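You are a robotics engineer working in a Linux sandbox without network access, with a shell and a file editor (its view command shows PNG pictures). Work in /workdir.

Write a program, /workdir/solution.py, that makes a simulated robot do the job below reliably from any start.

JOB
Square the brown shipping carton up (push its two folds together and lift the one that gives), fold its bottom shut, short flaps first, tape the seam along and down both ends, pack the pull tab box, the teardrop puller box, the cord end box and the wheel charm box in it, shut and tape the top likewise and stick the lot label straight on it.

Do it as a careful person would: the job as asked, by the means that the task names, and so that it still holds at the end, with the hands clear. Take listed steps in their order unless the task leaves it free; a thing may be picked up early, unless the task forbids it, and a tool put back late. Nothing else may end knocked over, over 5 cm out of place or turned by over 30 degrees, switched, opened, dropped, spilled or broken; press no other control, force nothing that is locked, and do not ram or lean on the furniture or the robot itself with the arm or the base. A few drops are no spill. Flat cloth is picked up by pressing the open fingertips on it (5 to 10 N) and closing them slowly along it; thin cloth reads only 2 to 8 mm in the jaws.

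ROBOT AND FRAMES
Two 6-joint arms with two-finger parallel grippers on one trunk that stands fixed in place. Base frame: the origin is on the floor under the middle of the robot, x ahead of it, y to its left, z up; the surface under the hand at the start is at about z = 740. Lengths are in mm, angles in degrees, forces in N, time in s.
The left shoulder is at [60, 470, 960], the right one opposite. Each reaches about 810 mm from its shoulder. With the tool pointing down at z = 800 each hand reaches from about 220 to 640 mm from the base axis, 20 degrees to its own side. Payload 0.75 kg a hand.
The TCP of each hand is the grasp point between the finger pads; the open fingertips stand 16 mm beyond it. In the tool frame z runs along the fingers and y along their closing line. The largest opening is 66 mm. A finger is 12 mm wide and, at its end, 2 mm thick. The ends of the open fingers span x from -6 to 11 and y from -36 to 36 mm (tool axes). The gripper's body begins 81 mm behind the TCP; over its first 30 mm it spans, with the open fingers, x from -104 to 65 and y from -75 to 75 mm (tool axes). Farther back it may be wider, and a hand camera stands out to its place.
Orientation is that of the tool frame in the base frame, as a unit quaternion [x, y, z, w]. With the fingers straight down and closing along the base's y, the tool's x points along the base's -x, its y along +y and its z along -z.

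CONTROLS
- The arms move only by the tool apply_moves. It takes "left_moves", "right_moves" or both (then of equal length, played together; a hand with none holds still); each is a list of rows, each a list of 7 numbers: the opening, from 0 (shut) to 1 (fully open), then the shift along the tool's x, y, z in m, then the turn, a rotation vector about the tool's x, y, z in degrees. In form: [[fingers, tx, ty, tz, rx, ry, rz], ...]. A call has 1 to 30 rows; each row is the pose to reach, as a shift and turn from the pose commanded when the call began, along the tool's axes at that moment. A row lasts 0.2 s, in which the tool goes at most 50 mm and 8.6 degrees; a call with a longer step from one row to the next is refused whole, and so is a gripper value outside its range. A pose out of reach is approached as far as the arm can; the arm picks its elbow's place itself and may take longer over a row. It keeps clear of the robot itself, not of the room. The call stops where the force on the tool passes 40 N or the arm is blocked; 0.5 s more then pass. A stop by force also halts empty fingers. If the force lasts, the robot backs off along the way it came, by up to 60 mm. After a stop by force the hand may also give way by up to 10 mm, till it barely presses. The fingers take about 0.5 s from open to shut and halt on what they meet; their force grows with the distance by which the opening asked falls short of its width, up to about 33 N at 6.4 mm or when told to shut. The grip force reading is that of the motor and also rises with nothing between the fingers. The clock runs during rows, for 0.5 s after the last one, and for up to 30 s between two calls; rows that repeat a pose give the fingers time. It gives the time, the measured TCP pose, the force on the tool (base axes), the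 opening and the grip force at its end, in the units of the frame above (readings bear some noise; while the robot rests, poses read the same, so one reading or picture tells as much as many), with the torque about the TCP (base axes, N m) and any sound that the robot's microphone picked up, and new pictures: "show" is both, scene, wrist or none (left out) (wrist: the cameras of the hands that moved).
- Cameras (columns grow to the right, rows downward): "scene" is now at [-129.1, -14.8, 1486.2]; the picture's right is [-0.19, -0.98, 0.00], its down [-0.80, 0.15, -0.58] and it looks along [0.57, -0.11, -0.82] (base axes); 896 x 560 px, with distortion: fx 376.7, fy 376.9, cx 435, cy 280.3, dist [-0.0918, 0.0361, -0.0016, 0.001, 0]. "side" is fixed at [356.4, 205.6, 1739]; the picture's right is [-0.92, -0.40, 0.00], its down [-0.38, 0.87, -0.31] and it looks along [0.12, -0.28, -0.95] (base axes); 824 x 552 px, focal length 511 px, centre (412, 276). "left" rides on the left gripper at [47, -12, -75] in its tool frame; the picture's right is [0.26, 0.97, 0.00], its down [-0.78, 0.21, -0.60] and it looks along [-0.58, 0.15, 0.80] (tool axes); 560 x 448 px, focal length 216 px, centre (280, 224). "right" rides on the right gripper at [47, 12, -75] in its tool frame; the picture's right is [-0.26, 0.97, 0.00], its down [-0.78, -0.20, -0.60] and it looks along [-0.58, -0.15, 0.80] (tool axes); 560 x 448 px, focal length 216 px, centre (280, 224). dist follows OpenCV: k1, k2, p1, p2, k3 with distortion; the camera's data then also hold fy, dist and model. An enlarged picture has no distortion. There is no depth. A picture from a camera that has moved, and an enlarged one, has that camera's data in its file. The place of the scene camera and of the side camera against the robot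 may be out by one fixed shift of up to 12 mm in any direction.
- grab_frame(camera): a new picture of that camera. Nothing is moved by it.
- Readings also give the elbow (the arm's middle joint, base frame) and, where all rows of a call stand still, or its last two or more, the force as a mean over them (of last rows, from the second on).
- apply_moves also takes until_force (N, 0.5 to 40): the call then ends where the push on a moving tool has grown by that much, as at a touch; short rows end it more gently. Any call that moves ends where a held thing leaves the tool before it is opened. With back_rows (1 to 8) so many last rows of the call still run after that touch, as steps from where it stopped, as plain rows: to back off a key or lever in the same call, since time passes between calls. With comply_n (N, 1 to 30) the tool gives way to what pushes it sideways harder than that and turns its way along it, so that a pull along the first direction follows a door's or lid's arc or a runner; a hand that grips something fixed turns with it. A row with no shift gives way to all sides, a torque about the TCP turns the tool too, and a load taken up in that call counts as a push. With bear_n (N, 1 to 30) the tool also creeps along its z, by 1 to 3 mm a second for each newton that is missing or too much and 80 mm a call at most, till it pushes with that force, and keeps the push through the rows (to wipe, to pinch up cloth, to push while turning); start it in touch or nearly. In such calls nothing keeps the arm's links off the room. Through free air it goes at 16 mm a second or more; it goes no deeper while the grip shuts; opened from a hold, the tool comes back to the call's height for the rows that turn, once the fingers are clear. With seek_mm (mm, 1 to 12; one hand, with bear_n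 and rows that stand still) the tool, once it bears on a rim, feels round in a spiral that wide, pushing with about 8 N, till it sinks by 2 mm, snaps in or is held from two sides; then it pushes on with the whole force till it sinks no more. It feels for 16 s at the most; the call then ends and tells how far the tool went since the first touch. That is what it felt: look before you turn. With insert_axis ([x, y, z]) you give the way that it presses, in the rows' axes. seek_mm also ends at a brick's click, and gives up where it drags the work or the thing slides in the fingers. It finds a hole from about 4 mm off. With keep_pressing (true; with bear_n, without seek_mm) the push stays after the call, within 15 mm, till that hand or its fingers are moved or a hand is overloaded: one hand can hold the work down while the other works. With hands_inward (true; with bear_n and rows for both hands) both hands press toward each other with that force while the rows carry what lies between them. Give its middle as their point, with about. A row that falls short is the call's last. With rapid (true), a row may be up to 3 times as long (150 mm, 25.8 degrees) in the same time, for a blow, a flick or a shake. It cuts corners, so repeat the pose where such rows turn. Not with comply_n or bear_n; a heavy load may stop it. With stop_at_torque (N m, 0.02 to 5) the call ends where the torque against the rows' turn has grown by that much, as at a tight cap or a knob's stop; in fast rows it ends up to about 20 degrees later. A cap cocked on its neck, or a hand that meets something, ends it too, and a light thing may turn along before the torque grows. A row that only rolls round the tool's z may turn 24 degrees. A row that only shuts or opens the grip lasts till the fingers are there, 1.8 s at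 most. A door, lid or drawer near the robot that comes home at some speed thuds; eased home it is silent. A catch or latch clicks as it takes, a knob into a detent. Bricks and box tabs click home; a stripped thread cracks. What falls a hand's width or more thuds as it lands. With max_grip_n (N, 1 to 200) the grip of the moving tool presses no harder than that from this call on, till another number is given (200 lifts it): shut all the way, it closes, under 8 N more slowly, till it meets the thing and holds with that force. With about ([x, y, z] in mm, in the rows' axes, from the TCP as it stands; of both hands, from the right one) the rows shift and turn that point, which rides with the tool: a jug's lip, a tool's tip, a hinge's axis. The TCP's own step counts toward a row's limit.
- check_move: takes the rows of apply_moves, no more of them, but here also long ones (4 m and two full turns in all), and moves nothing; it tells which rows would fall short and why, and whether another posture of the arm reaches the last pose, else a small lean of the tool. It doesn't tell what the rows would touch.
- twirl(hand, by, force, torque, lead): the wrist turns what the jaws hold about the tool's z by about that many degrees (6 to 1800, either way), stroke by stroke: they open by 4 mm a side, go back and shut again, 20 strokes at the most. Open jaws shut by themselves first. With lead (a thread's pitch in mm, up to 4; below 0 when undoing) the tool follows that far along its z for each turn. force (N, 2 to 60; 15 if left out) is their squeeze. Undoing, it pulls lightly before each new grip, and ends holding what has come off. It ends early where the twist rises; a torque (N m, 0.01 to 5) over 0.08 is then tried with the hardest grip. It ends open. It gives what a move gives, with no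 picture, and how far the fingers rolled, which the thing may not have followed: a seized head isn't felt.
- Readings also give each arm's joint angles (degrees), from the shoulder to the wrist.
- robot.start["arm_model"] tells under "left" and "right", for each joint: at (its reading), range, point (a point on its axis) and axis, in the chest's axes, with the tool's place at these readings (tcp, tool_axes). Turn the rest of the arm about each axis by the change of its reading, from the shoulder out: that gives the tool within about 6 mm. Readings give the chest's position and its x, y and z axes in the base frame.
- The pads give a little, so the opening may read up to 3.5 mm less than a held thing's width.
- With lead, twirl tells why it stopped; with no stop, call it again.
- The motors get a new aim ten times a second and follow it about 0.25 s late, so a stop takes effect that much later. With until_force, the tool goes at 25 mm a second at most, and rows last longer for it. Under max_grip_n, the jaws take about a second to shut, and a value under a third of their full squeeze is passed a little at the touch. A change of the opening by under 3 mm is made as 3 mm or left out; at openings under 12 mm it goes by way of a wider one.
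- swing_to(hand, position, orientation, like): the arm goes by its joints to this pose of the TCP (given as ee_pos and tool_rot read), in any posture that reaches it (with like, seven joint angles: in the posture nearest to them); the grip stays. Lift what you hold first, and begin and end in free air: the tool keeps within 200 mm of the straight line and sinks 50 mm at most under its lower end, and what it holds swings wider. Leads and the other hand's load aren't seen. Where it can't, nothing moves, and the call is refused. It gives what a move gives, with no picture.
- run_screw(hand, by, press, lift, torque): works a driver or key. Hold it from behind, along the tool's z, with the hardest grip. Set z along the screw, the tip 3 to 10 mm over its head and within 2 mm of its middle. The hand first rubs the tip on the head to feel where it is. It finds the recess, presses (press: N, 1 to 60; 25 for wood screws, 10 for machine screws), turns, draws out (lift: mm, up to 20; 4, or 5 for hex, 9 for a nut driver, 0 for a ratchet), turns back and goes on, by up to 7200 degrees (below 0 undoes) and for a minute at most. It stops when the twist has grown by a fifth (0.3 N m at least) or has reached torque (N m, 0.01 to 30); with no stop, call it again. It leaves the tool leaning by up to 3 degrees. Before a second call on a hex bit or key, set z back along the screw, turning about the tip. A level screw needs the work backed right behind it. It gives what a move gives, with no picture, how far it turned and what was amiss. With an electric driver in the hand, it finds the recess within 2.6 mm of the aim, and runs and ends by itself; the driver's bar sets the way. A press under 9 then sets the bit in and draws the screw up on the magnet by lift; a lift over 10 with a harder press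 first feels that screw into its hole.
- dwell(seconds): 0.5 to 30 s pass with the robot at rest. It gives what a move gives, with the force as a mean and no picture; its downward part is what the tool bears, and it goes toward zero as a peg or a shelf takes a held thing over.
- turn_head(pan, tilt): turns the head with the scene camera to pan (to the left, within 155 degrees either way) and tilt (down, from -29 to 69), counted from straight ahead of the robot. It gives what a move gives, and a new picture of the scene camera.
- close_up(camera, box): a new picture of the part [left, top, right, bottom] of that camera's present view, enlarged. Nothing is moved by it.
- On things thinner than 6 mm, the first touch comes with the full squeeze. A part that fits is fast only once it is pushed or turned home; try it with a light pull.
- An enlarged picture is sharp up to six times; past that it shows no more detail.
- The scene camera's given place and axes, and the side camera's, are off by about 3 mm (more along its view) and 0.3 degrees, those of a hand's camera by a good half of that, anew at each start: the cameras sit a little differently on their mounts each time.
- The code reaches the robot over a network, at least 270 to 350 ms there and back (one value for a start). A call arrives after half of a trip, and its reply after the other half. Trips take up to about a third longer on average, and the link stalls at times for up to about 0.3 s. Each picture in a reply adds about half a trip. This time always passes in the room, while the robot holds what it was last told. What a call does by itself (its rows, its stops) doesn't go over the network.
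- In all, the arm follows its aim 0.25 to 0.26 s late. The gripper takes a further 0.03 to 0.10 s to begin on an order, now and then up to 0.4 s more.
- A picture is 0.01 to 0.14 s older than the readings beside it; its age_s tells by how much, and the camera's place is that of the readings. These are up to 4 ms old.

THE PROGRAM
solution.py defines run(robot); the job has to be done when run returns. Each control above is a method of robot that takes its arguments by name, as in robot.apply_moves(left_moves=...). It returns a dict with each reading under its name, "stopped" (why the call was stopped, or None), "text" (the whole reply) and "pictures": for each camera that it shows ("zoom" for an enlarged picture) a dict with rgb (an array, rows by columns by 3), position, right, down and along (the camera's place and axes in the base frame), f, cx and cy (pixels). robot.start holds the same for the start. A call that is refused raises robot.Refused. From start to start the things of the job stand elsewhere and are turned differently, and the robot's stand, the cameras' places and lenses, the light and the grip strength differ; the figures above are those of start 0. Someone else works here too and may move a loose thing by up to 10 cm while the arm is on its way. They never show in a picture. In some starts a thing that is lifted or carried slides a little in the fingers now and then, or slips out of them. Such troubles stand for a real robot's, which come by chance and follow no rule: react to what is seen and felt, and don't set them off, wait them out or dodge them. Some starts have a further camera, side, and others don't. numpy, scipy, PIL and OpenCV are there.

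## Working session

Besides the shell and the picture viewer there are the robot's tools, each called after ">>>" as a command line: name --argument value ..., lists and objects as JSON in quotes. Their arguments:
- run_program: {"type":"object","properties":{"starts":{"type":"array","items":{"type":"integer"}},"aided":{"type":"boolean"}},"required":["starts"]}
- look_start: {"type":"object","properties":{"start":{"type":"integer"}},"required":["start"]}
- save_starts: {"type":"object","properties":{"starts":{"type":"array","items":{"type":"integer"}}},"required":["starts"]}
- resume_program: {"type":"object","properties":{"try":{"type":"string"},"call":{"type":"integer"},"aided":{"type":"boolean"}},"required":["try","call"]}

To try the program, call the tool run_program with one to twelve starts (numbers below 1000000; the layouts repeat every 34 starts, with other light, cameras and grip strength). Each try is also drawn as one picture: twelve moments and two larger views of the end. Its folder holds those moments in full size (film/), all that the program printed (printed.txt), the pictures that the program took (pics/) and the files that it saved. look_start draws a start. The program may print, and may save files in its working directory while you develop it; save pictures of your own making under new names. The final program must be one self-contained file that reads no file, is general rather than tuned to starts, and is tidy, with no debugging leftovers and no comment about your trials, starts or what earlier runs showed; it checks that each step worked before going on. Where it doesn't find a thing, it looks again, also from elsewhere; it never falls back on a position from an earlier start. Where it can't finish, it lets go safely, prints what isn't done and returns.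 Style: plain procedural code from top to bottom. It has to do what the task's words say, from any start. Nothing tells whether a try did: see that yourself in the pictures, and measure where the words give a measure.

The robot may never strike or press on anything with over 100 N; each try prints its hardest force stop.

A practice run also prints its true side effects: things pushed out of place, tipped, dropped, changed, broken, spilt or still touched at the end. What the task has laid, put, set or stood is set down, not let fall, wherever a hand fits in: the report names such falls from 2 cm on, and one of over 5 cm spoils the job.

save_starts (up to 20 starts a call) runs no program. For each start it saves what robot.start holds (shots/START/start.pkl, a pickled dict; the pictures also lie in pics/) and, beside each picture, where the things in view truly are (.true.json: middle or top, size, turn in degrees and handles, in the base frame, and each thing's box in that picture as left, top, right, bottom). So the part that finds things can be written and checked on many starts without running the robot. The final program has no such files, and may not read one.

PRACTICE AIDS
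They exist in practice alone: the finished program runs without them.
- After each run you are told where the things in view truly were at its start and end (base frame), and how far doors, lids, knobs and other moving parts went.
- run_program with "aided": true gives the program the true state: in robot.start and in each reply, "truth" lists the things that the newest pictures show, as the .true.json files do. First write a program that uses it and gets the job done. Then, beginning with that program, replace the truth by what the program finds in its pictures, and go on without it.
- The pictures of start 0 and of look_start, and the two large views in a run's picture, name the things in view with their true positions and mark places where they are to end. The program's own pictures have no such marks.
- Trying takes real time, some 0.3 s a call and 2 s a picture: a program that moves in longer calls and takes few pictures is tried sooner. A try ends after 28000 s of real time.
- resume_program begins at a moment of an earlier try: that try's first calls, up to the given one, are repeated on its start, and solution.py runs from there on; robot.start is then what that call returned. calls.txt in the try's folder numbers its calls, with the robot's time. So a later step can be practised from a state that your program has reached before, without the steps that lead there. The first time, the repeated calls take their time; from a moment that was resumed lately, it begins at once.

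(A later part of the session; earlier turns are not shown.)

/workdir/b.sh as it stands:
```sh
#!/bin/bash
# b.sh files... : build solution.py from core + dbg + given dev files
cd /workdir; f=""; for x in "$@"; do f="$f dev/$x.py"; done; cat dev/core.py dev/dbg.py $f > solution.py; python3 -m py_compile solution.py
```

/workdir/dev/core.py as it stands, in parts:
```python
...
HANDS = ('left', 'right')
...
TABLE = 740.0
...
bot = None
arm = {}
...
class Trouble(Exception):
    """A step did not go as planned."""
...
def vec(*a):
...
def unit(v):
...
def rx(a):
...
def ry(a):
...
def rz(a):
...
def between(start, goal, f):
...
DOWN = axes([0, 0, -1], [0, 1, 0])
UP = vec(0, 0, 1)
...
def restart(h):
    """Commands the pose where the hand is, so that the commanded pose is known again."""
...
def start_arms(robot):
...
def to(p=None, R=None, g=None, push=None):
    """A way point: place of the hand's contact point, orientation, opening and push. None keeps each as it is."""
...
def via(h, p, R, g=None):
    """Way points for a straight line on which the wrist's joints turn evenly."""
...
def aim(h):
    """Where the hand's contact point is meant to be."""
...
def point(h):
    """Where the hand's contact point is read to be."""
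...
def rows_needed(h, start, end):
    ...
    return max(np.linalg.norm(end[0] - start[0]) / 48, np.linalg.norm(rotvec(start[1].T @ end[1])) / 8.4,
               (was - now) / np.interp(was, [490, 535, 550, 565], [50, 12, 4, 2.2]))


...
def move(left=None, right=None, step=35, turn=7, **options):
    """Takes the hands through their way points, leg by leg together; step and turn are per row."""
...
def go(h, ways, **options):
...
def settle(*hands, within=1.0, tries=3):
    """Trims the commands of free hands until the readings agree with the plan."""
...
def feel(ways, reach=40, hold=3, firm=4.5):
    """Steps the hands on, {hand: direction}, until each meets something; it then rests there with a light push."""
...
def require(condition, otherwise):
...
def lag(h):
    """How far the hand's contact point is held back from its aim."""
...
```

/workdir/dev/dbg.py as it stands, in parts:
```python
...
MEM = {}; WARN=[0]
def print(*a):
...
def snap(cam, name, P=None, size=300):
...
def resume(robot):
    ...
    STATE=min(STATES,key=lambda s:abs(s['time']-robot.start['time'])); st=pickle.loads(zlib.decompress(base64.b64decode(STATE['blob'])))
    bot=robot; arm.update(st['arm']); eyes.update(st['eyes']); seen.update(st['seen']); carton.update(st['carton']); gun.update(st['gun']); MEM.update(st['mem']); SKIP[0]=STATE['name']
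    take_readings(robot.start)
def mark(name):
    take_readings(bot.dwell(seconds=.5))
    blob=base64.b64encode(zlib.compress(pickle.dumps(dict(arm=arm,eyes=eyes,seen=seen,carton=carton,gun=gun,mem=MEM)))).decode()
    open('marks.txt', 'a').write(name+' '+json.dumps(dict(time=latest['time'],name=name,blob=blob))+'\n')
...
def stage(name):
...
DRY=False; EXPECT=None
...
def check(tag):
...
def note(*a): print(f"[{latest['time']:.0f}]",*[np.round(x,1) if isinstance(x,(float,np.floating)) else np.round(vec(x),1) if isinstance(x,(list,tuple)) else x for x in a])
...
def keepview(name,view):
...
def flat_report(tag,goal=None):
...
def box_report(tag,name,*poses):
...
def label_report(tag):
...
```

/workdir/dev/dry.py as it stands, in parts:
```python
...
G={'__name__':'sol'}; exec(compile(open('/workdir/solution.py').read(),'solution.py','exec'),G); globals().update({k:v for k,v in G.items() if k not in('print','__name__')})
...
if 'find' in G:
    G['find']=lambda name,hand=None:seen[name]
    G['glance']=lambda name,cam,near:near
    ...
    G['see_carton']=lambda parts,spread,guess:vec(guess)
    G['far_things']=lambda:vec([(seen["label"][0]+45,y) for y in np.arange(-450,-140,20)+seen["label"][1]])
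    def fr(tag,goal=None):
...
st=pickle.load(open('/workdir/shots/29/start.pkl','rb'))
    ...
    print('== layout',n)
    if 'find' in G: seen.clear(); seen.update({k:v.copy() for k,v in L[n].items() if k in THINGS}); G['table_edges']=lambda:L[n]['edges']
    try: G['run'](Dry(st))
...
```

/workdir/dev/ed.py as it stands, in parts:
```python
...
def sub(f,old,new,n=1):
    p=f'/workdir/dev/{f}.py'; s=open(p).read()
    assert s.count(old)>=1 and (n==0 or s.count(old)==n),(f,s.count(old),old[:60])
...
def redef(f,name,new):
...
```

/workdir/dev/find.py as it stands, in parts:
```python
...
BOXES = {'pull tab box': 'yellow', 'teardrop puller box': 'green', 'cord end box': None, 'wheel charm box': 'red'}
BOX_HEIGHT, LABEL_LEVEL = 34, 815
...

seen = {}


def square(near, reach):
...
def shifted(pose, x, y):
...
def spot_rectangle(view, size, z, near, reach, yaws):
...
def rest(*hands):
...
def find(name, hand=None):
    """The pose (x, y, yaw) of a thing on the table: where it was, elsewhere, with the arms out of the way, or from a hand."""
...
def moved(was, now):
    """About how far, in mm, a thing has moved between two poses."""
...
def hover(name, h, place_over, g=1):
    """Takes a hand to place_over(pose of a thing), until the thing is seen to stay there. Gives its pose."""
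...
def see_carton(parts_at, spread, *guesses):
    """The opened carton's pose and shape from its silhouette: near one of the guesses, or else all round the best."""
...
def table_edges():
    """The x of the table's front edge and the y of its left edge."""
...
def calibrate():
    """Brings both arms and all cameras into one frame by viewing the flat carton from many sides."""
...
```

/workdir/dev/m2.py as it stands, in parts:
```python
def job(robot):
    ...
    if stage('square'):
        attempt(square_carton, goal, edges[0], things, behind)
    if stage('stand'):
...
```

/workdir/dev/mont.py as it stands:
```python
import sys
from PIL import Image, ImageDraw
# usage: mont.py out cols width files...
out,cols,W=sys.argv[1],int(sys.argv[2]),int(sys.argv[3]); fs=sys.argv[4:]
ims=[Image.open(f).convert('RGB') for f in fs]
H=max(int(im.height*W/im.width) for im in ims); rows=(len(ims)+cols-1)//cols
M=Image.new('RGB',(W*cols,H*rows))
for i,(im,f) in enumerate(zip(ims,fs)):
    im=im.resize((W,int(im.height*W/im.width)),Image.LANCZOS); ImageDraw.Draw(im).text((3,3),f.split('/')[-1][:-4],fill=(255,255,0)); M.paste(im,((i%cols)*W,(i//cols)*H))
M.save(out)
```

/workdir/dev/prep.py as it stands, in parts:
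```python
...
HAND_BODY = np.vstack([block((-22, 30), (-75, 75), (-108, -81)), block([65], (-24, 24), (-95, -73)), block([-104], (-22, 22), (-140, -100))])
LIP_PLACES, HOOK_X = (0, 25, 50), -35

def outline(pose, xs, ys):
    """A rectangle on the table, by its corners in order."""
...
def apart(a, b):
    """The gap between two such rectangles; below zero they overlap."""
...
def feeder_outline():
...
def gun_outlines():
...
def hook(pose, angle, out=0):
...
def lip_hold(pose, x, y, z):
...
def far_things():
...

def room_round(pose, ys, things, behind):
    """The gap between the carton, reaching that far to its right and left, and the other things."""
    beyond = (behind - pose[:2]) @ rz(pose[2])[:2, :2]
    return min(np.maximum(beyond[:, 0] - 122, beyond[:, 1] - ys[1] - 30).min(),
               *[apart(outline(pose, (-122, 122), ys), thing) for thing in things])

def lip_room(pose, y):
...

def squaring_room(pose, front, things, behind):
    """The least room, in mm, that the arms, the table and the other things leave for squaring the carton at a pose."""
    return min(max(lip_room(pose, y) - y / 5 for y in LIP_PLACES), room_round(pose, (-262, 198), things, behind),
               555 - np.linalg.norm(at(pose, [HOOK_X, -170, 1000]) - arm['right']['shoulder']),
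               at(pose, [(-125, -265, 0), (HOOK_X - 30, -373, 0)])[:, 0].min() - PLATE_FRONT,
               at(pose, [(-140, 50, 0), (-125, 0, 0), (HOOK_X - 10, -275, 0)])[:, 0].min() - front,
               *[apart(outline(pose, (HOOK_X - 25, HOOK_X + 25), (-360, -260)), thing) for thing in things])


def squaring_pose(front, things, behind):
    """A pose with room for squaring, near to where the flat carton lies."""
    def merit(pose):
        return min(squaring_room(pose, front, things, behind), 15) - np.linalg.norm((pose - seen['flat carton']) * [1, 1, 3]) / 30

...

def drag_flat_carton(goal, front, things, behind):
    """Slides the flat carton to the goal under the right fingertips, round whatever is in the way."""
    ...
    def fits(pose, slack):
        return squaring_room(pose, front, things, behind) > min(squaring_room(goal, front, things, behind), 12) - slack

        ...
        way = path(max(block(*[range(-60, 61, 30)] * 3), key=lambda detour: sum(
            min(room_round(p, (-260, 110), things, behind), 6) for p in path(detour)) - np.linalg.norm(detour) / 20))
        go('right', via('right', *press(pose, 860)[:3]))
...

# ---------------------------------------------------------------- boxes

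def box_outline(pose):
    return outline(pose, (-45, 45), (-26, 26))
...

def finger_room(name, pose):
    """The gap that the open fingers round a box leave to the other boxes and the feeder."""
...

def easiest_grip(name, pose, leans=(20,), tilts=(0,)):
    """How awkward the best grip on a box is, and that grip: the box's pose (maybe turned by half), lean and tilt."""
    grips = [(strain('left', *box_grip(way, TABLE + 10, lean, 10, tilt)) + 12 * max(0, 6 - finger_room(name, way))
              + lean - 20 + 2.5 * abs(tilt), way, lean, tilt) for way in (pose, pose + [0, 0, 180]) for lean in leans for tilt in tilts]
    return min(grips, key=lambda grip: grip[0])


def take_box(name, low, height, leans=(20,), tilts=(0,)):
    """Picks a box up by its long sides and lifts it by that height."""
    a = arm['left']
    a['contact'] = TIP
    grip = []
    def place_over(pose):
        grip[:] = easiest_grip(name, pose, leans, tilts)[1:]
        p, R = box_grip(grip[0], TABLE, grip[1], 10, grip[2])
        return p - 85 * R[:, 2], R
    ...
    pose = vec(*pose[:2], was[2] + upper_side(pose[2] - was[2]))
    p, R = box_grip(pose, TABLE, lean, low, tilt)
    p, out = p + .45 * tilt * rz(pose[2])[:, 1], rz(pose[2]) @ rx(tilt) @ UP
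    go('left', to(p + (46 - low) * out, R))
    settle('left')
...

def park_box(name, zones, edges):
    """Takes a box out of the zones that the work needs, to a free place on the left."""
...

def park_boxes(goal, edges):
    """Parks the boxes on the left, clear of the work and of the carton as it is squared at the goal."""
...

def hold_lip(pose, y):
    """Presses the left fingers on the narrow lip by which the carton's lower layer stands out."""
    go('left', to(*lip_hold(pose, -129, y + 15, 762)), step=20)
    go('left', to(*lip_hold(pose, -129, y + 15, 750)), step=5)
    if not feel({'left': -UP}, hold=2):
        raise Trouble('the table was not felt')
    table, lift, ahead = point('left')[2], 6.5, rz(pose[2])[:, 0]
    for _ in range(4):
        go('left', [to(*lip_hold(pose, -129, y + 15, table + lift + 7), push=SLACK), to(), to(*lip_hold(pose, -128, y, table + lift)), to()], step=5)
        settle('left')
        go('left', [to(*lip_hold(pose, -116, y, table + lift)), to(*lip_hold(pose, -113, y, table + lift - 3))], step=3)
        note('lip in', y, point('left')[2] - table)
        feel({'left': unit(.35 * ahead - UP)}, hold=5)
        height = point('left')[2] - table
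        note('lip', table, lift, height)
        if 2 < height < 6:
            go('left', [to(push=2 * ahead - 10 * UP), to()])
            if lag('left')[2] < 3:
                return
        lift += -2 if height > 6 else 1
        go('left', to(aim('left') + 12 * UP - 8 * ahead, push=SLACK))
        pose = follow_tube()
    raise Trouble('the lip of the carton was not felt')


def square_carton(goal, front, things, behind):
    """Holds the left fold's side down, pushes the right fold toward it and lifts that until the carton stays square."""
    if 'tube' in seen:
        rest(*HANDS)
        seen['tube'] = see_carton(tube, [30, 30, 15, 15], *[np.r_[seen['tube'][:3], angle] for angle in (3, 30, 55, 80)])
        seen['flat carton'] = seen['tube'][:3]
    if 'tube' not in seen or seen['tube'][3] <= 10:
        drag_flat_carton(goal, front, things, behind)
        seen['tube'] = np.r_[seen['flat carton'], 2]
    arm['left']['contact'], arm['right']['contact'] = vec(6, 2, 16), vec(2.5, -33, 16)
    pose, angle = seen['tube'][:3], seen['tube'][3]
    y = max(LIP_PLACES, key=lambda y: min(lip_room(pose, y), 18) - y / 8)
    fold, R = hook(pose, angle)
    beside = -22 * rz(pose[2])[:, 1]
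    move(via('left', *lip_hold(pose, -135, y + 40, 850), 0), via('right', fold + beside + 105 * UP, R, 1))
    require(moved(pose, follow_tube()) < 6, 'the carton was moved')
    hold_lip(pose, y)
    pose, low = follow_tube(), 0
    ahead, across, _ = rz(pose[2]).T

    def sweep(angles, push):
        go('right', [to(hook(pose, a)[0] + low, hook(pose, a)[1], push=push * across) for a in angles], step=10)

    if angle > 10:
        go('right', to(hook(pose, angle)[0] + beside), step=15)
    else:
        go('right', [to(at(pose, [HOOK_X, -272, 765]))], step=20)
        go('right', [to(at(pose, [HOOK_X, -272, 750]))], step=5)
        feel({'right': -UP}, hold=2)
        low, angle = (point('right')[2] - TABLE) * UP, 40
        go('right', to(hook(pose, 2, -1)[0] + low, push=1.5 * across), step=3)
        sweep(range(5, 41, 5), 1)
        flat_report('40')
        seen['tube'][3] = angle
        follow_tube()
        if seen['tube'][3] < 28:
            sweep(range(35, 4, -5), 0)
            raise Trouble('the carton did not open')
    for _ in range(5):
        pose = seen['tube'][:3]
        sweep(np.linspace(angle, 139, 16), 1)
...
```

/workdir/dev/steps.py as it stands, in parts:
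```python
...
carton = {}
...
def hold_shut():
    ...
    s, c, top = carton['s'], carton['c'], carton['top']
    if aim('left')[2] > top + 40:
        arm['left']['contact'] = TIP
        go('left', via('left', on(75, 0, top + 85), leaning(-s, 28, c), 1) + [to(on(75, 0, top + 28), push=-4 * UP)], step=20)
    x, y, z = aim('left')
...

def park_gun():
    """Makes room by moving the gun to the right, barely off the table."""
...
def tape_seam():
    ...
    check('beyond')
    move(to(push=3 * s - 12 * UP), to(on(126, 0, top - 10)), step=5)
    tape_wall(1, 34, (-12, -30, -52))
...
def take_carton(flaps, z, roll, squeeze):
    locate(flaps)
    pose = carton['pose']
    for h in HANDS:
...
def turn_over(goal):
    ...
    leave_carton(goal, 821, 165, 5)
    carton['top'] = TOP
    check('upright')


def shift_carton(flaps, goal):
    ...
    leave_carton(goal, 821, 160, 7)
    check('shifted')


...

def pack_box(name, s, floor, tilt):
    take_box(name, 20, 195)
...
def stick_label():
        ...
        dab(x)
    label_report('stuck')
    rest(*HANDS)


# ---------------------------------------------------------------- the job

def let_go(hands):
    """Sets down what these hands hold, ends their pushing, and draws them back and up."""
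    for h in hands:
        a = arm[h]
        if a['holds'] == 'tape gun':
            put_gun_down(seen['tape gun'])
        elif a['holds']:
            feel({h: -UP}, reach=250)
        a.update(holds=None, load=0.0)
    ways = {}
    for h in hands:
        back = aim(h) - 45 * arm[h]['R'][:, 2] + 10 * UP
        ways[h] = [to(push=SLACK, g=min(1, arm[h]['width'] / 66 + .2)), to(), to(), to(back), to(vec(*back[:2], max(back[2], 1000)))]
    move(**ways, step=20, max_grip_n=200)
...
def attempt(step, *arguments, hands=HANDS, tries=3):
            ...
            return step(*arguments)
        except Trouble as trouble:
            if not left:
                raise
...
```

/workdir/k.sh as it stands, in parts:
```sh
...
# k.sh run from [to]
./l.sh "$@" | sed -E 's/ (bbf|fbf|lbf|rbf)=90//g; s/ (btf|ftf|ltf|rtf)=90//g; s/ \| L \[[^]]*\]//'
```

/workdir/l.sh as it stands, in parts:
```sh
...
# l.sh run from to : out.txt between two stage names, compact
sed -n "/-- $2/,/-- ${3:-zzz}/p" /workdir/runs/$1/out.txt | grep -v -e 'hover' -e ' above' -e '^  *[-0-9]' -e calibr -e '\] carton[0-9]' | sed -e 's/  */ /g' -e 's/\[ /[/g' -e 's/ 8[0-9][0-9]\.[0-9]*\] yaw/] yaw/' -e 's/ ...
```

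```bash
cd /workdir && cat > /tmp/p2.py <<'P'
import sys; sys.path.insert(0,'/workdir/dev')
from ed import *
sub('core',"(was - now) / np.interp(was, [490, 535, 550, 565], [50, 12, 4, 2.2]))","abs(was - now) / np.interp(max(was, now), [525, 550, 563, 580], [50, 12, 3.5, 2]))")
# ---- squaring
redef('prep','hold_lip','''
def hold_lip(pose, y):
    """Presses the left fingers on the narrow lip by which the carton's lower layer stands out. Gives the table's felt height."""
    go('left', to(*lip_hold(pose, -129, y + 15, 762)), step=20)
    go('left', to(*lip_hold(pose, -129, y + 15, 750)), step=5)
    require(feel({'left': -UP}, hold=2), 'the table was not felt')
    table, lift, ahead = point('left')[2], 6.5, rz(pose[2])[:, 0]
    for _ in range(4):
        go('left', [to(*lip_hold(pose, -129, y + 15, table + lift + 7), push=SLACK), to(), to(*lip_hold(pose, -128, y, table + lift)), to()], step=5)
        settle('left')
        go('left', [to(*lip_hold(pose, -116, y, table + lift)), to(*lip_hold(pose, -113, y, table + lift - 3))], step=3)
        note('lip in', y, point('left')[2] - table)
        feel({'left': unit(.35 * ahead - UP)}, hold=5)
        height = point('left')[2] - table
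        note('lip', table, lift, height)
        if 2 < height < 6:
            go('left', [to(push=2 * ahead - 10 * UP), to()])
            if lag('left')[2] < 3:
                return table
        lift += -2 if height > 6 else 1
        leave_lip(ahead)
        pose = follow_tube()
    raise Trouble('the lip of the carton was not felt')


def leave_lip(ahead):
    """Lifts the left fingers off, parting them first in case the card's edge has got between them."""
    lip = point('left')
    go('left', [to(lip, push=SLACK), to(g=.2), to(), to(lip + 11 * UP - 4 * ahead), to(g=0), to()], step=5)


def hold_deeper(ahead, table):
    """Moves the left fingers from the lip well onto the lower flap, which the opened carton has laid bare."""
    lip = point('left')
    place = lip + (9 if lip[2] > table + 1.5 else 13) * ahead
    leave_lip(ahead)
    go('left', [to(place + 10 * UP), to(place + 5 * UP), to()], step=4)
    settle('left')
    feel({'left': -UP}, hold=5)
    go('left', [to(push=-10 * UP), to()])
    note('deeper', point('left')[2] - table, (point('left') - lip) @ ahead)
''')
redef('prep','square_carton','''
def square_carton(goal, front, things, behind):
    """Holds the left fold's side down, pushes the right fold toward it and lifts that until the carton stays square."""
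    if 'tube' in seen:
        rest(*HANDS)
        seen['tube'] = see_carton(tube, [30, 30, 15, 15], *[np.r_[seen['tube'][:3], angle] for angle in (3, 30, 55, 80)])
        seen['flat carton'] = seen['tube'][:3]
        if seen['tube'][3] > SQUARE:
            return
    if 'tube' not in seen or seen['tube'][3] <= 10:
        drag_flat_carton(goal, front, things, behind)
        seen['tube'] = np.r_[seen['flat carton'], 2]
    arm['left']['contact'], arm['right']['contact'] = vec(6, 2, 16), vec(2.5, -33, 16)
    pose, angle = seen['tube'][:3], seen['tube'][3]
    y = max(LIP_PLACES, key=lambda y: min(lip_room(pose, y), 18) - y / 8)
    fold, R = hook(pose, angle)
    beside = -22 * rz(pose[2])[:, 1]
    move(via('left', *lip_hold(pose, -135, y + 40, 850), 0), via('right', fold + beside + 105 * UP, R, 1))
    require(moved(pose, follow_tube()) < (15 if angle > 10 else 6), 'the carton was moved')
    table = hold_lip(pose, y)
    pose, low = follow_tube() if angle <= 10 else pose, 0
    ahead, across, _ = rz(pose[2]).T

    def sweep(start, end, push):
        angles = np.linspace(start, end, int(abs(end - start) / 5.5) + 2)
        go('right', [to(hook(pose, a)[0] + low, hook(pose, a)[1], push=push * across) for a in angles], step=10)

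    if angle > 10:
        go('right', to(hook(pose, angle)[0] + beside), step=15)
    else:
        go('right', [to(at(pose, [HOOK_X, -272, 765]))], step=20)
        go('right', [to(at(pose, [HOOK_X, -272, 750]))], step=5)
        feel({'right': -UP}, hold=2)
        low, angle = (point('right')[2] - TABLE) * UP, 35
        go('right', to(hook(pose, 2, -1)[0] + low, push=1.5 * across), step=3)
        sweep(5, 40, 1)
        flat_report('40')
        seen['tube'][3] = 40
        follow_tube()
        if seen['tube'][3] < 28:
            sweep(35, 5, 0)
            raise Trouble('the carton did not open')
        sweep(45, 112, 1)
        flat_report('112')
        sweep(112, angle, 0)
        flat_report('rest')
        hold_deeper(ahead, table)
        seen['tube'][3] = 58
        follow_tube()
    for _ in range(5):
        pose = seen['tube'][:3]
        for start, end in ((angle, 110), (110, 137)):
            require(point('left')[2] > table + 1, 'the left fingers slipped off the carton')
            sweep(start, end, 1)
        flat_report('top')
        sweep(137, 70, 0)
        flat_report('rest')
        seen['tube'][3], angle = 86, 70
        follow_tube()
        require(seen['tube'][3] < 100, 'the carton caught on the hand')
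        if seen['tube'][3] > SQUARE:
            break
    else:
        raise Trouble('the carton does not stay square')
    leave_lip(ahead)
    move([to(aim('left') - 10 * ahead + 5 * UP), to(lip_hold(pose, -150, y + 60, 900)[0])],
         [to(aim('right') - 25 * across + 25 * UP), to(aim('right') - 60 * across + 100 * UP)])
    rest('left')
''')
sub('prep',"LIP_PLACES, HOOK_X = (0, 25, 50), -35","LIP_PLACES, HOOK_X, SQUARE = (0, 25, 50), -35, 85.5")
P
python3 /tmp/p2.py; ./r.sh UNTIL=shortb 075_start18:square 075_start27:square 075_start6:square 075_start0:square
```

```text
075_start18 ['164 235.2 s dwell']
075_start27 ['177 246.6 s dwell']
075_start6 ['176 278.0 s dwell']
075_start0 ['181 279.3 s dwell']
```

>>> resume_program --try "075_start27" --call 177

```text
start 27: the program ran to its end; ended at 419 s after 93 calls; force stops 0; side effects: none; picture: runs/079_start27/film.png
truly, at the start (base frame, mm): brown shipping carton middle [413.0, -130.0, 742.0], turned -95.0 degrees; pull tab box middle [299.0, 132.0, 757.0], turned -64.0 degrees; brown shipping carton inside top [373.0, -127.0, 818.0], turned -95.0 degrees; teardrop puller box middle [299.0, 277.0, 757.0], turned -96.0 degrees; cord end box middle [458.0, 186.0, 757.0], turned 2.0 degrees; wheel charm box middle [462.0, 280.0, 757.0], turned -137.0 degrees; lot label middle [594.0, 174.0, 815.0], turned -93.0 degrees; brown shipping carton left bottom flap middle [336.0, -89.0, 748.0], turned to 0.0 degrees (shut 90.0, open 0.0); brown shipping carton front bottom flap middle [329.0, -124.0, 742.0], turned to 0.0 degrees (shut 90.0, open 0.0); brown shipping carton left wall middle [416.0, -95.0, 748.0], turned to 2.0 degrees (shut 90.0, open 0.0); brown shipping carton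 left top flap middle [495.0, -102.0, 748.0], turned to 0.0 degrees (shut 90.0, open 0.0); brown shipping carton back bottom flap middle [318.0, -273.0, 751.0], turned to 0.0 degrees (shut 90.0, open 0.0); brown shipping carton front top flap middle [496.0, -137.0, 742.0], turned to 0.0 degrees (shut 90.0, open 0.0); label feeder middle [620.0, 172.0, 777.0], turned -93.0 degrees; brown shipping carton back wall middle [401.0, -280.0, 751.0], turned to 178.0 degrees (shut 90.0, open 0.0)
truly, at the end (base frame, mm): brown shipping carton middle [305.0, -43.0, 861.0], turned -89.0 degrees; pull tab box middle [346.0, 410.0, 757.0], turned -90.0 degrees; brown shipping carton inside top [382.0, -42.0, 901.0], turned -89.0 degrees; teardrop puller box middle [277.0, 284.0, 757.0], turned -89.0 degrees; cord end box middle [349.0, 292.0, 757.0], turned -89.0 degrees; wheel charm box middle [276.0, 403.0, 757.0], turned -89.0 degrees; lot label middle [594.0, 174.0, 815.0], turned -93.0 degrees; red tape gun middle [472.0, -533.0, 769.0], turned -12.0 degrees; brown shipping carton right bottom flap middle [383.0, -161.0, 941.0], turned to -0.0 degrees (shut 90.0, open 0.0); brown shipping carton right wall middle [383.0, -161.0, 861.0], turned to 84.2 degrees (shut 90.0, open 0.0)
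truly, parts that move: brown shipping carton left bottom flap turns from 90 (shut) to 0 (open) degrees: 0 at the start, -1.2 to 0 on the way, -1 at the end; brown shipping carton front bottom flap turns from 90 (shut) to 0 (open) degrees: 0 at the start, -2 to 0.1 on the way, 0 at the end; brown shipping carton left wall turns from 90 (shut) to 0 (open) degrees: 2 at the start, 2 to 135 on the way, 84.2 at the end; brown shipping carton left top flap turns from 90 (shut) to 0 (open) degrees: 0 at the start, 0 to 0 on the way, 0 at the end; brown shipping carton back bottom flap turns from 90 (shut) to 0 (open) degrees: 0 at the start, -8.3 to 0.9 on the way, 0.9 at the end; brown shipping carton front top flap turns from 90 (shut) to 0 (open) degrees: 0 at the start, 0 to 0.9 on the way, 0.9 at the end; brown shipping carton back wall turns from 90 (shut) to 0 (open) degrees: 178 at the start, 45 to 178 on the way, 95.8 at the end; brown shipping carton back top flap turns from 90 (shut) to 0 (open) degrees: 0 at the start, 0 to 1 on the way, 1 at the end
```

```bash
cd /workdir; cut -c1-200 runs/079_start27/out.txt | sed 's/(the readings.*//' | tail -24
```

```text
[247] -- square
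[262] dragged true None wall None goal [ 475.  -130.    -6.8] L [-1.6 -0.3 -0.9] R [0.6 0.1 0.9]
[285] lip in 25 3.9
[288] lip 740.7 6.5 3.5
[302] 40 true None wall None goal None L [ 3.2 -0.7  1.1] R [ 1.9 -1.2  1. ]
[302] carton01 [ 487.5 -128.9   -6.4   39.9] share 0.63
[311] 112 true None wall None goal None L [ 3.  -0.3  1.1] R [2.  0.9 2.8]
[319] rest true None wall None goal None L [ 2.9 -0.2  1.1] R [ 0.  -0.2  0. ]
[331] deeper 3.2 9.8
[331] carton02 [ 487.8 -128.5   -6.5   41.1] share 0.63
[342] top true None wall None goal None L [ 0.3 -1.4  0.1] R [ 4.6 -0.7  5.8]
[349] rest true None wall None goal None L [ 0.1 -1.   0.1] R [-0.7 -0.3  0.2]
[349] carton03 [ 484.8 -126.9   -6.4   82.6] share 0.59
[359] top true None wall None goal None L [ 0.  -0.6  0.2] R [ 4.5 -0.3  6.9]
[365] rest true None wall None goal None L [-0.2 -0.6  0. ] R [-1.1  0.1 -0.1]
[365] carton04 [ 487.3 -121.8   -4.8   85.9] share 0.50
[383] -- stand
[383] carton05 [ 484.2 -121.4   -5.1   85.6] share 0.65
[392] carton06 [ 484.2 -124.4   -5.    86.7] share 0.51
[416] carton07 [388.  -51.2   0.4  -4.9] share 0.85
located   t=416 d [0. 0. 0.] yaw -0.0 tilt 0  | L [0.4 1.2 1.6] R [-0.5 -1.6 -0.2] 
```

```bash
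cd /workdir && sed -n '/-- flip/,/-- shift/p;/-- label/,$p' runs/075_start29/out.txt | grep -v '\] carton[0-9]' | sed -E 's/ (bbf|fbf|lbf|rbf)=90//g' | cut -c1-150; ls runs/075_start29/*.pkl | grep pack; python3 - <<'P'
import pickle,cv2,numpy as np
for k in 'ptcw':
    v=pickle.load(open(f'/workdir/runs/075_start29/packed{k}.pkl','rb')); cv2.imwrite(f'/tmp/pk{k}.png',cv2.imdecode(v['png'],1)[:,:,::-1])
P
python3 dev/mont.py v/a.png 3 450 /tmp/pk{p,t,c,w}.png runs/075_start29/end.png runs/075_start29/taped909.png
```

```text
[705] -- flip
located   t=705 d [ -2.   -0.5 861.8] yaw 0.2 tilt 1 rw=88 | L [ 2.1 -0.5  0.5] R [ 0.5  0.8 -2.1] 
clasped   t=721 d [ -5.4  -1.  862.1] yaw 0.5 tilt 1 lw=89 rw=88 | L [-1.3  0.3 -2.9] R [-2.6  2.   1.9] 
lifted    t=726 d [ -4.2   2.  933.7] yaw 0.7 tilt 2 lw=89 rw=88 | L [-0.6  1.2  1.3] R [-0.7  2.5 -2.4] 
rolled    t=735 d [ -2.  -13.4 866.1] yaw -0.8 tilt 17 lw=88 rw=88 | L [0.9 1.9 1.6] R [1.2 1.8 1.5] 
down      t=740 d [ -2.1  -0.4 790.8] yaw -1.2 tilt 2 lw=88 rw=88 | L [0.3 3.7 4.6] R [0.7 2.  2.6] 
upright   t=745 d [ -2.3  -0.7 787.2] yaw -1.3 tilt 0 lw=88 rw=88 | L [-1.  -2.2 -0.2] R [ 0.6 -0.2 -1.4] 
[753] -- packp
[758] hover pull  [-0.9  0.5  0.5] [-1.5  1.4  0.5]
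[771] lifted pull  in hand [13.5  0.6 -3.6] tilt 1 w 51.9
located   t=771 d [ -1.7   0.8 787.3] yaw 0.8 tilt 0 lw=88 | L [ 0.5 -2.1 -2.8] R [-0.2  2.4  1.7] 
[782] above pull  in hand [14.4 -2.8 -5.2] tilt 22 w 51.9
[792] packed [378.5 119.3  -3.5] None
[792] packed pull  [-3.5 11.3  0.5]
[795] -- packt
[802] hover teard [-0.5  1.  -0.5] [-1.8  4.2  0. ]
[815] lifted teard in hand [18.  -0.4 -6.8] tilt 1 w 51.9
located   t=815 d [ -1.7   0.5 787.3] yaw 0.5 tilt 0 lw=88 | L [-1.  -0.5 -1.1] R [-0.6  2.4  1.8] 
[827] above teard in hand [13.8 -2.1 -5.4] tilt 0 w 51.9
[837] packed [373.7  49.4  -3.1] None
[837] packed teard [-2.3  3.4 -0.1]
[840] -- packc
[847] hover cord  [-1.  -0.1  0. ] [-1.6  1.9  1. ]
[858] lifted cord  in hand [13.4  1.3 -2.8] tilt 0 w 51.1
located   t=858 d [ -1.7   0.8 787.3] yaw 0.8 tilt 0 lw=88 | L [-1.5  0.3 -0.1] R [-0.8  2.3  1.7] 
[870] above cord  in hand [15.3 -2.7 -4.8] tilt 22 w 51.1
[879] packed [377.6 119.3  -3.2] None
[879] packed cord  [-0.4  7.3  1.8]
[882] -- packw
[888] hover wheel [-1.2  0.8  0. ] [-0.2  2.5  0.5]
[900] lifted wheel in hand [13.5 -1.6 -2.4] tilt 0 w 51.9
located   t=900 d [ -1.8   0.8 787.3] yaw 0.8 tilt 0 lw=88 | L [ 1.8 -0.4 -5.7] R [-0.8  2.3  1.7] 
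[910] above wheel in hand [14.6 -3.3 -2.5] tilt 0 w 51.9
[920] packed [373.8  49.5  -3.1] None
[920] packed wheel [ 0.8  1.5 -0.1]
[923] -- shift
[1246] -- label
[1270] peeled [199.9 306.4 906. ] yaw 68.8 37 [874. 938.] w 0.0
[1272] -- stick
located   t=1272 d [ -2.5   0.  787. ] yaw -0.2 tilt 0 btf=90 ftf=90 ltf=90 lw=90 rtf=90 rw=90 | L [-1.  -0.7  0.3] R [ 1.8 -2.3 -0.5] 
[1288] above [ -2.8  32.6 901. ] yaw 0.8 37 [869. 934.] w 0.0
[1294] laid [ -8.2  32.6 844. ] yaw 0.8 3 [835. 854.] w 0.0
[1319] stuck [ -5.1  32.8 835. ] yaw 0.8 0 [835. 835.] w 12.9
runs/075_start29/packedc.pkl
runs/075_start29/packedp.pkl
runs/075_start29/packedt.pkl
runs/075_start29/packedw.pkl
```

View /workdir/v/a.png

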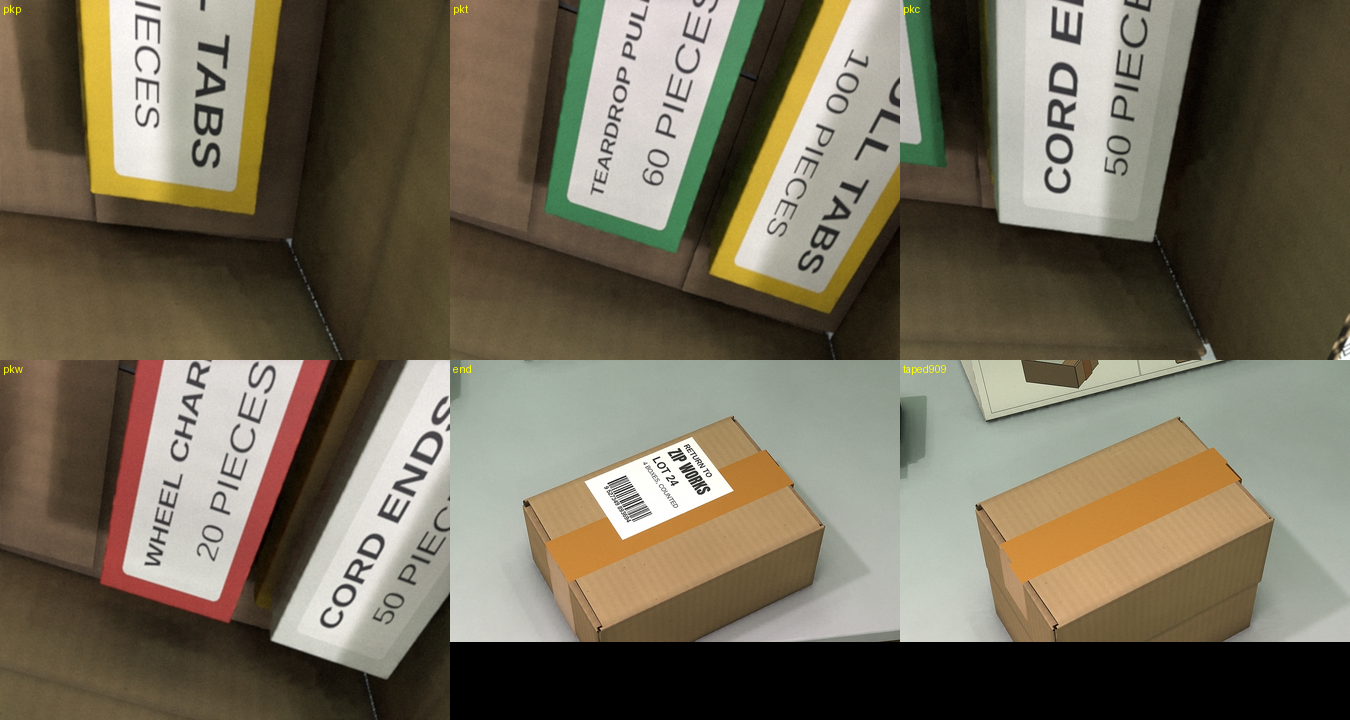

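```bash
cd /workdir && cat > /tmp/p3.py <<'P'
import sys; sys.path.insert(0,'/workdir/dev')
from ed import *
sub('prep',"(110, 137)","(110, 139)"); sub('prep',"sweep(137, 70, 0)","sweep(139, 70, 0)"); sub('prep',"seen['tube'][3] = 58","seen['tube'][3] = 42"); sub('prep',"- TABLE) * UP, 35","- TABLE) * UP, 30")
sub('prep',"LIP_PLACES, HOOK_X, SQUARE","""OPEN_FINGERS = np.vstack([block((-3 - .33 * d, 8 + .27 * d), (-35 - .35 * d, 35 + .35 * d), [16 - d]) for d in range(0, 80, 10)])
LIP_PLACES, HOOK_X, SQUARE""")
redef('prep','finger_room','''
def finger_room(name, p, R, out):
    """The gap that the open fingers leave to the other boxes and the feeder on their way to a grip, which ends against out."""
    way = [p, p + 18 * out] + [p + between(36 * out, -85 * R[:, 2], f) for f in (0, .25, .5, .75)]
    points = np.vstack([(OPEN_FINGERS - TIP) @ R.T + place for place in way])
    solids = [(seen[other], (45, 26, TABLE + BOX_HEIGHT)) for other in BOXES if other != name and other in seen]
    solids += [(seen['label'], (58, 39, LABEL_LEVEL + 2)), (shifted(seen['label'], 24, 0), (64, 61, LABEL_LEVEL + 2))]
    return min((np.abs((points - at(pose, [0, 0, 0])) @ rz(pose[2])) - reach).max(1).min() for pose, reach in solids)


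def grip_place(pose, lean, low, tilt):
    """Place and orientation of the fingertips for picking a box off the table, and the direction that they come from."""
    p, R = box_grip(pose, TABLE, lean, low, tilt)
    return p + .45 * tilt * rz(pose[2])[:, 1], R, rz(pose[2]) @ rx(tilt) @ UP
''')
redef('prep','easiest_grip','''
def easiest_grip(name, pose, leans=(20,), tilts=(0,)):
    """How awkward the best grip on a box is, and that grip: the box's pose (maybe turned by half), lean and tilt."""
    grips = []
    for way in (pose, pose + [0, 0, 180]):
        for lean, tilt, _ in block(leans, tilts, [0]):
            room = min(finger_room(name, *grip_place(way, lean, 10, tilt)), apart(box_outline(pose), feeder_outline()) + 3)
            cost = HEMMED_IN if room < 2 else strain('left', *box_grip(way, TABLE + 10, lean, 10, tilt)) + 12 * max(0, 7 - room)
            grips.append((cost + lean - 20 + 2.5 * abs(tilt), way, lean, tilt))
    return min(grips, key=lambda grip: grip[0])
''')
sub('prep',"def box_outline(pose):","HEMMED_IN = 500\n\n\ndef box_outline(pose):")
sub('prep','''        grip[:] = easiest_grip(name, pose, leans, tilts)[1:]
''','''        cost, *grip[:] = easiest_grip(name, pose, leans, tilts)
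        require(cost < HEMMED_IN, f'there is no room to grip the {name}')
''')
sub('prep','''    p, R = box_grip(pose, TABLE, lean, low, tilt)
    p, out = p + .45 * tilt * rz(pose[2])[:, 1], rz(pose[2]) @ rx(tilt) @ UP
    go('left', to(p + (46''','''    p, R, out = grip_place(pose, lean, low, tilt)
    go('left', to(p + (46''')
redef('prep','park_box','''
def neighbours(name):
    return [box_outline(seen[other]) for other in BOXES if other != name and other in seen] + [feeder_outline()]


def slide_box(name):
    """Slides a box that the open fingers can't get round to a freer place, under the shut fingertips."""
    def press(pose, z):
        outward = unit(np.r_[pose[:2] - arm['left']['shoulder'][:2], 0])
        return vec(*pose[:2], TABLE + BOX_HEIGHT + z), leaning(outward, 22, np.cross(UP, outward))

    def merit(place):
        passing = min(parking_room(between(pose, place, f), others) for f in (.2, .4, .6, .8, 1))
        on_table = min(place[0] - max(site['front'] + 30, 280), site['left'] - 40 - place[1])
        return (min(parking_room(place, neighbours(name)), 35) + min(on_table, 0) - moved(pose, place) / 8
                - 100 * (passing < min(parking_room(pose, others), 5) - 1))

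    arm['left']['contact'] = TIP
    pose = hover(name, 'left', lambda pose: (press(pose, 75)[0] - 20 * press(pose, 0)[1][:, 2], press(pose, 0)[1]))
    others = neighbours(name) + [outline(carton['pose'], (-80, 80), (-116, 116)) if carton else outline(seen['flat carton'], (-121, 121), (-261, 111))]
    place = max(pose + block(range(-70, 71, 10), range(-70, 71, 10), [0]), key=merit)
    pull = 2 * unit(np.r_[(place - pose)[:2], 1]) - 4 * UP
    go('left', [to(*press(pose, 55), 0), to(), to(), to(*press(pose, 12))], step=15)
    settle('left')
    go('left', [to(*press(pose, 0)), to(push=-4 * UP), to(), to(press(place, 0)[0], push=pull), to(), to(push=SLACK), to(press(place, 15)[0])], step=5)
    go('left', to(press(place, 90)[0]))
    seen[name] = place
    box_report('slid', name, place)


def park_box(name):
    """Sees to it that a box stands on the left, clear of the work and easy to grip."""
    pose, leans, tilts = find(name), (20, 35), (0, -10, 10, -20, 20)
    if parking_room(pose, site['work']) > 0 and easiest_grip(name, pose)[0] < 170:
        return
    if easiest_grip(name, pose, leans, tilts)[0] >= HEMMED_IN:
        slide_box(name)
        pose = find(name)
    lean = easiest_grip(name, pose, leans, tilts)[2]
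    for place in sorted(block(range(290, 620, 6), range(200, 480, 10), [90]), key=lambda place: place[0] + abs(place[1] - 290) / 3):
        corners = box_outline(place)
        if (corners[:, 0].min() > site['front'] + 5 and corners[:, 1].max() < site['left'] - 5 and parking_room(place, site['work']) > 5
                and parking_room(place, neighbours(name)) > 24 and easiest_grip(name, place, [lean])[0] < 150):
            break
    else:
        raise Trouble(f'there is no place for the {name}')
    passing = min(apart(outline(between(pose, place, f), (-50, 50), (-50, 50)), feeder_outline()) for f in (0, .2, .4, .6, .8))
    height = 62 if passing > 15 else 98
    take_box(name, 10, height, [lean], tilts)
    put_box(easiest_grip(name, place, [lean])[1], TABLE, TABLE + 12 + height, lean, 10)
    seen[name] = place
    box_report('parked', name, place)
    go('left', to(vec(*aim('left')[:2], 860)))
    require(parking_room(find(name, 'left'), site['work']) > -5, f'the {name} is still in the way')
''')
redef('prep','park_boxes','''
def park_boxes():
    """Parks the boxes, the freest and farthest left first."""
    waiting = list(BOXES)
    while waiting:
        name = max(waiting, key=lambda name: min(finger_room(name, *grip_place(seen[name], 20, 10, 0)), 8) + seen[name][1] / 100)
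        attempt(park_box, name)
        waiting.remove(name)
    rest('left')
''')
# ---- site
sub('find',"seen = {}\n","seen = {}\nsite = {}\n")
for old,new in (("def room_round(pose, ys, things, behind):","def room_round(pose, ys):"),("(behind - pose[:2])","(site['behind'] - pose[:2])"),
  ("ys), thing) for thing in things])","ys), thing) for thing in site['things']])"),("def squaring_room(pose, front, things, behind):","def squaring_room(pose):"),
  ("room_round(pose, (-262, 198), things, behind)","room_round(pose, (-262, 198))"),("[:, 0].min() - front,","[:, 0].min() - site['front'],"),
  ("(-360, -260)), thing) for thing in things])","(-360, -260)), thing) for thing in site['things']])"),("def squaring_pose(front, things, behind):","def squaring_pose():"),
  ("min(squaring_room(pose, front, things, behind), 15)","min(squaring_room(pose), 15)"),("def drag_flat_carton(goal, front, things, behind):","def drag_flat_carton(goal):"),
  ("return squaring_room(pose, front, things, behind) > min(squaring_room(goal, front, things, behind), 12) - slack","return squaring_room(pose) > min(squaring_room(goal), 12) - slack"),
  ("room_round(p, (-260, 110), things, behind)","room_round(p, (-260, 110))"),("def square_carton(goal, front, things, behind):","def square_carton():"),
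  ("drag_flat_carton(goal, front, things, behind)","drag_flat_carton(site['squaring'])")):
    sub('prep',old,new)
sub('prep','''# ---------------------------------------------------------------- boxes
''','''def survey():
    """Finds the things, moves the gun aside, and chooses where on the table to work."""
    site['front'], site['left'] = table_edges()
    for name in ('label', *BOXES):
        find(name)
    site['gun'] = find('tape gun')
    if site['gun'][1] > -505:
        attempt(move_gun, vec(site['gun'][0], -535, site['gun'][2]))
    site.update(things=gun_outlines() + [feeder_outline()], behind=far_things())
    site['squaring'], ahead = squaring_pose(), np.clip(site['front'] - 305, 0, 20)
    site.update(standing=vec(385 + ahead, -45, 0), taping=vec(378 + ahead, -98, 21),
                packing=vec(min(375 + ahead, seen['label'][0] - 192), 50, -2),
                work=[outline((0, 0, 0), (0, 900), (-400, 150)), outline((0, 0, 0), (0, 500), (-400, 228)),
                      outline(site['squaring'], (-130, 130), (0, 200))])
    note('site', site['squaring'], seen['flat carton'], site['front'], site['left'])


# ---------------------------------------------------------------- boxes
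''')
# ---- gun
redef('steps','park_gun','''
def move_gun(place):
    """Moves the gun to that place, barely off the table, unless it lies there already."""
    if moved(find('tape gun'), place) > 25:
        pose = grip_gun()
        go('right', [gun_raised(pose, 0, 12), gun_raised(place, 0, 12)], step=15)
        put_gun_down(place)
        rest('right')
        require(moved(find('tape gun'), place) < 25, 'the tape gun is not in its place')
''')
sub('steps',"""    if aim('left')[2] > top + 40:
        arm['left']['contact'] = TIP
        go('left', via(""","""    if np.linalg.norm(aim('left') - on(75, 0, top + 15)) > 30:
        arm['left']['contact'] = TIP
        go('left', to(vec(*aim('left')[:2], max(aim('left')[2], top + 85))))
        go('left', via(""")
sub('steps',"    move(to(push=3 * s - 12 * UP), to(on(126, 0, top - 10)), step=5)","    move(to(push=3 * s - 12 * UP), to(on(126, 0, top - 10)), step=2)")
# ---- packing, label
redef('steps','pack_box','''
def in_carton(name):
    """Looks into the carton with the left hand's camera for a box."""
    arm['left']['contact'] = TIP
    go('left', to(vec(*aim('left')[:2], max(aim('left')[2], 955))))
    go('left', via('left', on(25, -45, 965), rz(carton['yaw']) @ ry(-20) @ DOWN, 1) + [to()])
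    inside = at(carton['pose'], block((-72, 72), (-107, 107), (TABLE + 8, TOP)))
    view = look('left', inside, 0)
    keepview('packed' + name[0], view)
    if BOXES[name]:
        return (hue(view, BOXES[name]) & cover(view, [inside])).sum() > 600 * (view['f'] / 280) ** 2
    return any(spot_rectangle(view, (90, 52), z, carton['pose'], 80, range(0, 180, 4)) is not None for z in (816, 780))


def pack_box(name, s, floor, tilt):
    if name not in seen and in_carton(name):
        return
    park_box(name)
    take_box(name, 20, 195)
    del seen[name]
    locate(FLAP)
    place = shifted(carton['pose'], 0, s)
    put_box(place, floor, 955, 20, 20, tilt)
    box_report('packed', name, place)
    require(in_carton(name), f'the {name} is not in the carton')
''')
sub('steps',"""    label_report('stuck')
    rest(*HANDS)
""","""    label_report('stuck')
    rest(*HANDS)


def label_carton():
    \"\"\"Moves the carton where the feeder leaves room, labels it and looks at the label.\"\"\"
    if carton['pose'][1] > seen['label'][1] - 185:
        shift_carton(0, vec(site['taping'][0], seen['label'][1] - 200, 21))
        rest('right')
    take_label()
    stick_label()
    locate()
    if DRY: return
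    place = shifted(carton['pose'], 32, 0) + [0, 0, 90]
    found = spot_rectangle(look('scene', square(place, 110), 50), (114, 76), TOP, place, 30, place[2] + np.arange(-20, 21, 4))
    note('label', place, found)
    require(found is not None, 'the label is not on the carton')
    require(abs(found[2] - place[2]) < 6, 'the label is not straight')
""")
sub('steps',"""    carton['top'] = TOP
    check('upright')
""","""    carton['top'] = TOP
    rest(*HANDS)
    locate(FLAP)
""")
sub('steps',"""    check('shifted')
""","""    locate(flaps)
""")
sub('steps',"""        except Trouble as trouble:
            if not left:""","""        except (Trouble, bot.Refused) as trouble:
            if not left:""")
sub('dbg',"seen.update(st['seen']);","seen.update(st['seen']); site.update(st['site']);"); sub('dbg',"seen=seen,","seen=seen,site=site,")
P
python3 /tmp/p3.py; cat > dev/m2.py <<'P'


def job(robot):
    if 'STATES' in globals():
        resume(robot)
    else:
        MEM.update(side='side' in robot.start['pictures'], aided='truth' in robot.start)
        start_arms(robot)
        for h in HANDS:
            mount_eye(h, robot.start['pictures'][h])
            restart(h)
        rest(*HANDS)
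        if not DRY:
            mount_eye('scene', bot.turn_head(pan=-7, tilt=52)['pictures']['scene'])
            calibrate()
        survey()
    if stage('park'):
        park_boxes()
    if stage('square'):
        attempt(square_carton)
    if stage('stand'):
        attempt(stand_carton_up, site['standing'])
    for end, top in (('b', BOTTOM), ('t', TOP)):
        if top == TOP:
            if stage('flip'):
                turn_over(site['packing'])
            for name, place in zip(BOXES, PACKING):
                if stage('pack' + name[0]):
                    attempt(pack_box, name, *place)
            if stage('shift'):
                shift_carton(FLAP, site['taping'])
        if stage('short' + end):
            fold_short_flaps(site['taping'] + (top == BOTTOM) * vec(4, -12, 0))
        if stage('long' + end):
            fold_long_flaps()
        if stage('gun' + end):
            attempt(tape_up, site['gun'] if top == TOP else seen['tape gun'], hands=['right'])
    if stage('home'):
        attempt(move_gun, site['gun'])
    if stage('label'):
        attempt(label_carton)
    if not DRY: snap('scene', 'end', on(0, 0, TOP), 400)
    note('ALL DONE')


def run(robot):
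    try:
        job(robot)
    except Done:
        pass
    except Exception as trouble:
        import traceback
        builtins.print('TROUBLE', str(trouble)[:90], [f'{f.name}:{f.lineno}' for f in traceback.extract_tb(trouble.__traceback__)][2:6])
        print('TROUBLE', repr(trouble), [f'{f.name}:{f.lineno}' for f in traceback.extract_tb(trouble.__traceback__)])
        if DRY: raise
P
python3 - <<'P'
import sys; sys.path.insert(0,'/workdir/dev')
from ed import *
sub('dry',"    G['far_things']=","    G['in_carton']=lambda name:name in PACKED; PACKED=set(); sl=G['slide_box']\n    def slide(name): was=seen[name]; sl(name); print('SLIDE',name,was.round(),seen[name].round())\n    G['slide_box']=slide\n    G['far_things']=")
sub('dry',"G['find']=lambda name,hand=None:seen[name]","G['find']=lambda name,hand=None:seen[name]")
sub('dry',"seen.clear(); seen.update(","carton.clear(); seen.clear(); seen.update(")
P
./b.sh vision find steps prep m2 && time python3 dev/dry.py 9 6 29 2>&1 | tail -40
```

```text
== layout 9
SLIDE cord end box [518. 163. 101.] [478. 153. 101.]
L attempt:1496 stand_carton_up:1961 r [462. -45. 988.] [ 39.  33.  57.  24.  70. -56.] jump 30
== layout 6
L label_carton:1462 stick_label:1434 l [ 394. -136.  931.] [ 59.  40.  76. 106.  10. 160.] pitch 10
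L label_carton:1462 stick_label:1435 l [ 394. -136.  931.] [ 58.  40.  77. 105.  10. 159.] pitch 10
L label_carton:1462 stick_label:1435 l [ 394. -136.  931.] [ 59.  40.  76. 106.  10. 160.] pitch 10
L label_carton:1462 stick_label:1435 l [ 394. -136.  931.] [ 58.  40.  77. 105.  10. 160.] pitch 10
L label_carton:1462 stick_label:1437 l [ 391. -131.  848.] [ 58.  48.  80. 144.  17. 120.] pitch 10
== layout 29
SLIDE cord end box [ 557.  146. -133.] [ 507.  146. -133.]
L attempt:1496 stand_carton_up:1961 r [462. -45. 988.] [ 39.  33.  57.  24.  70. -56.] jump 23
real	0m52.810s
user	0m52.775s
sys	0m0.112s
```

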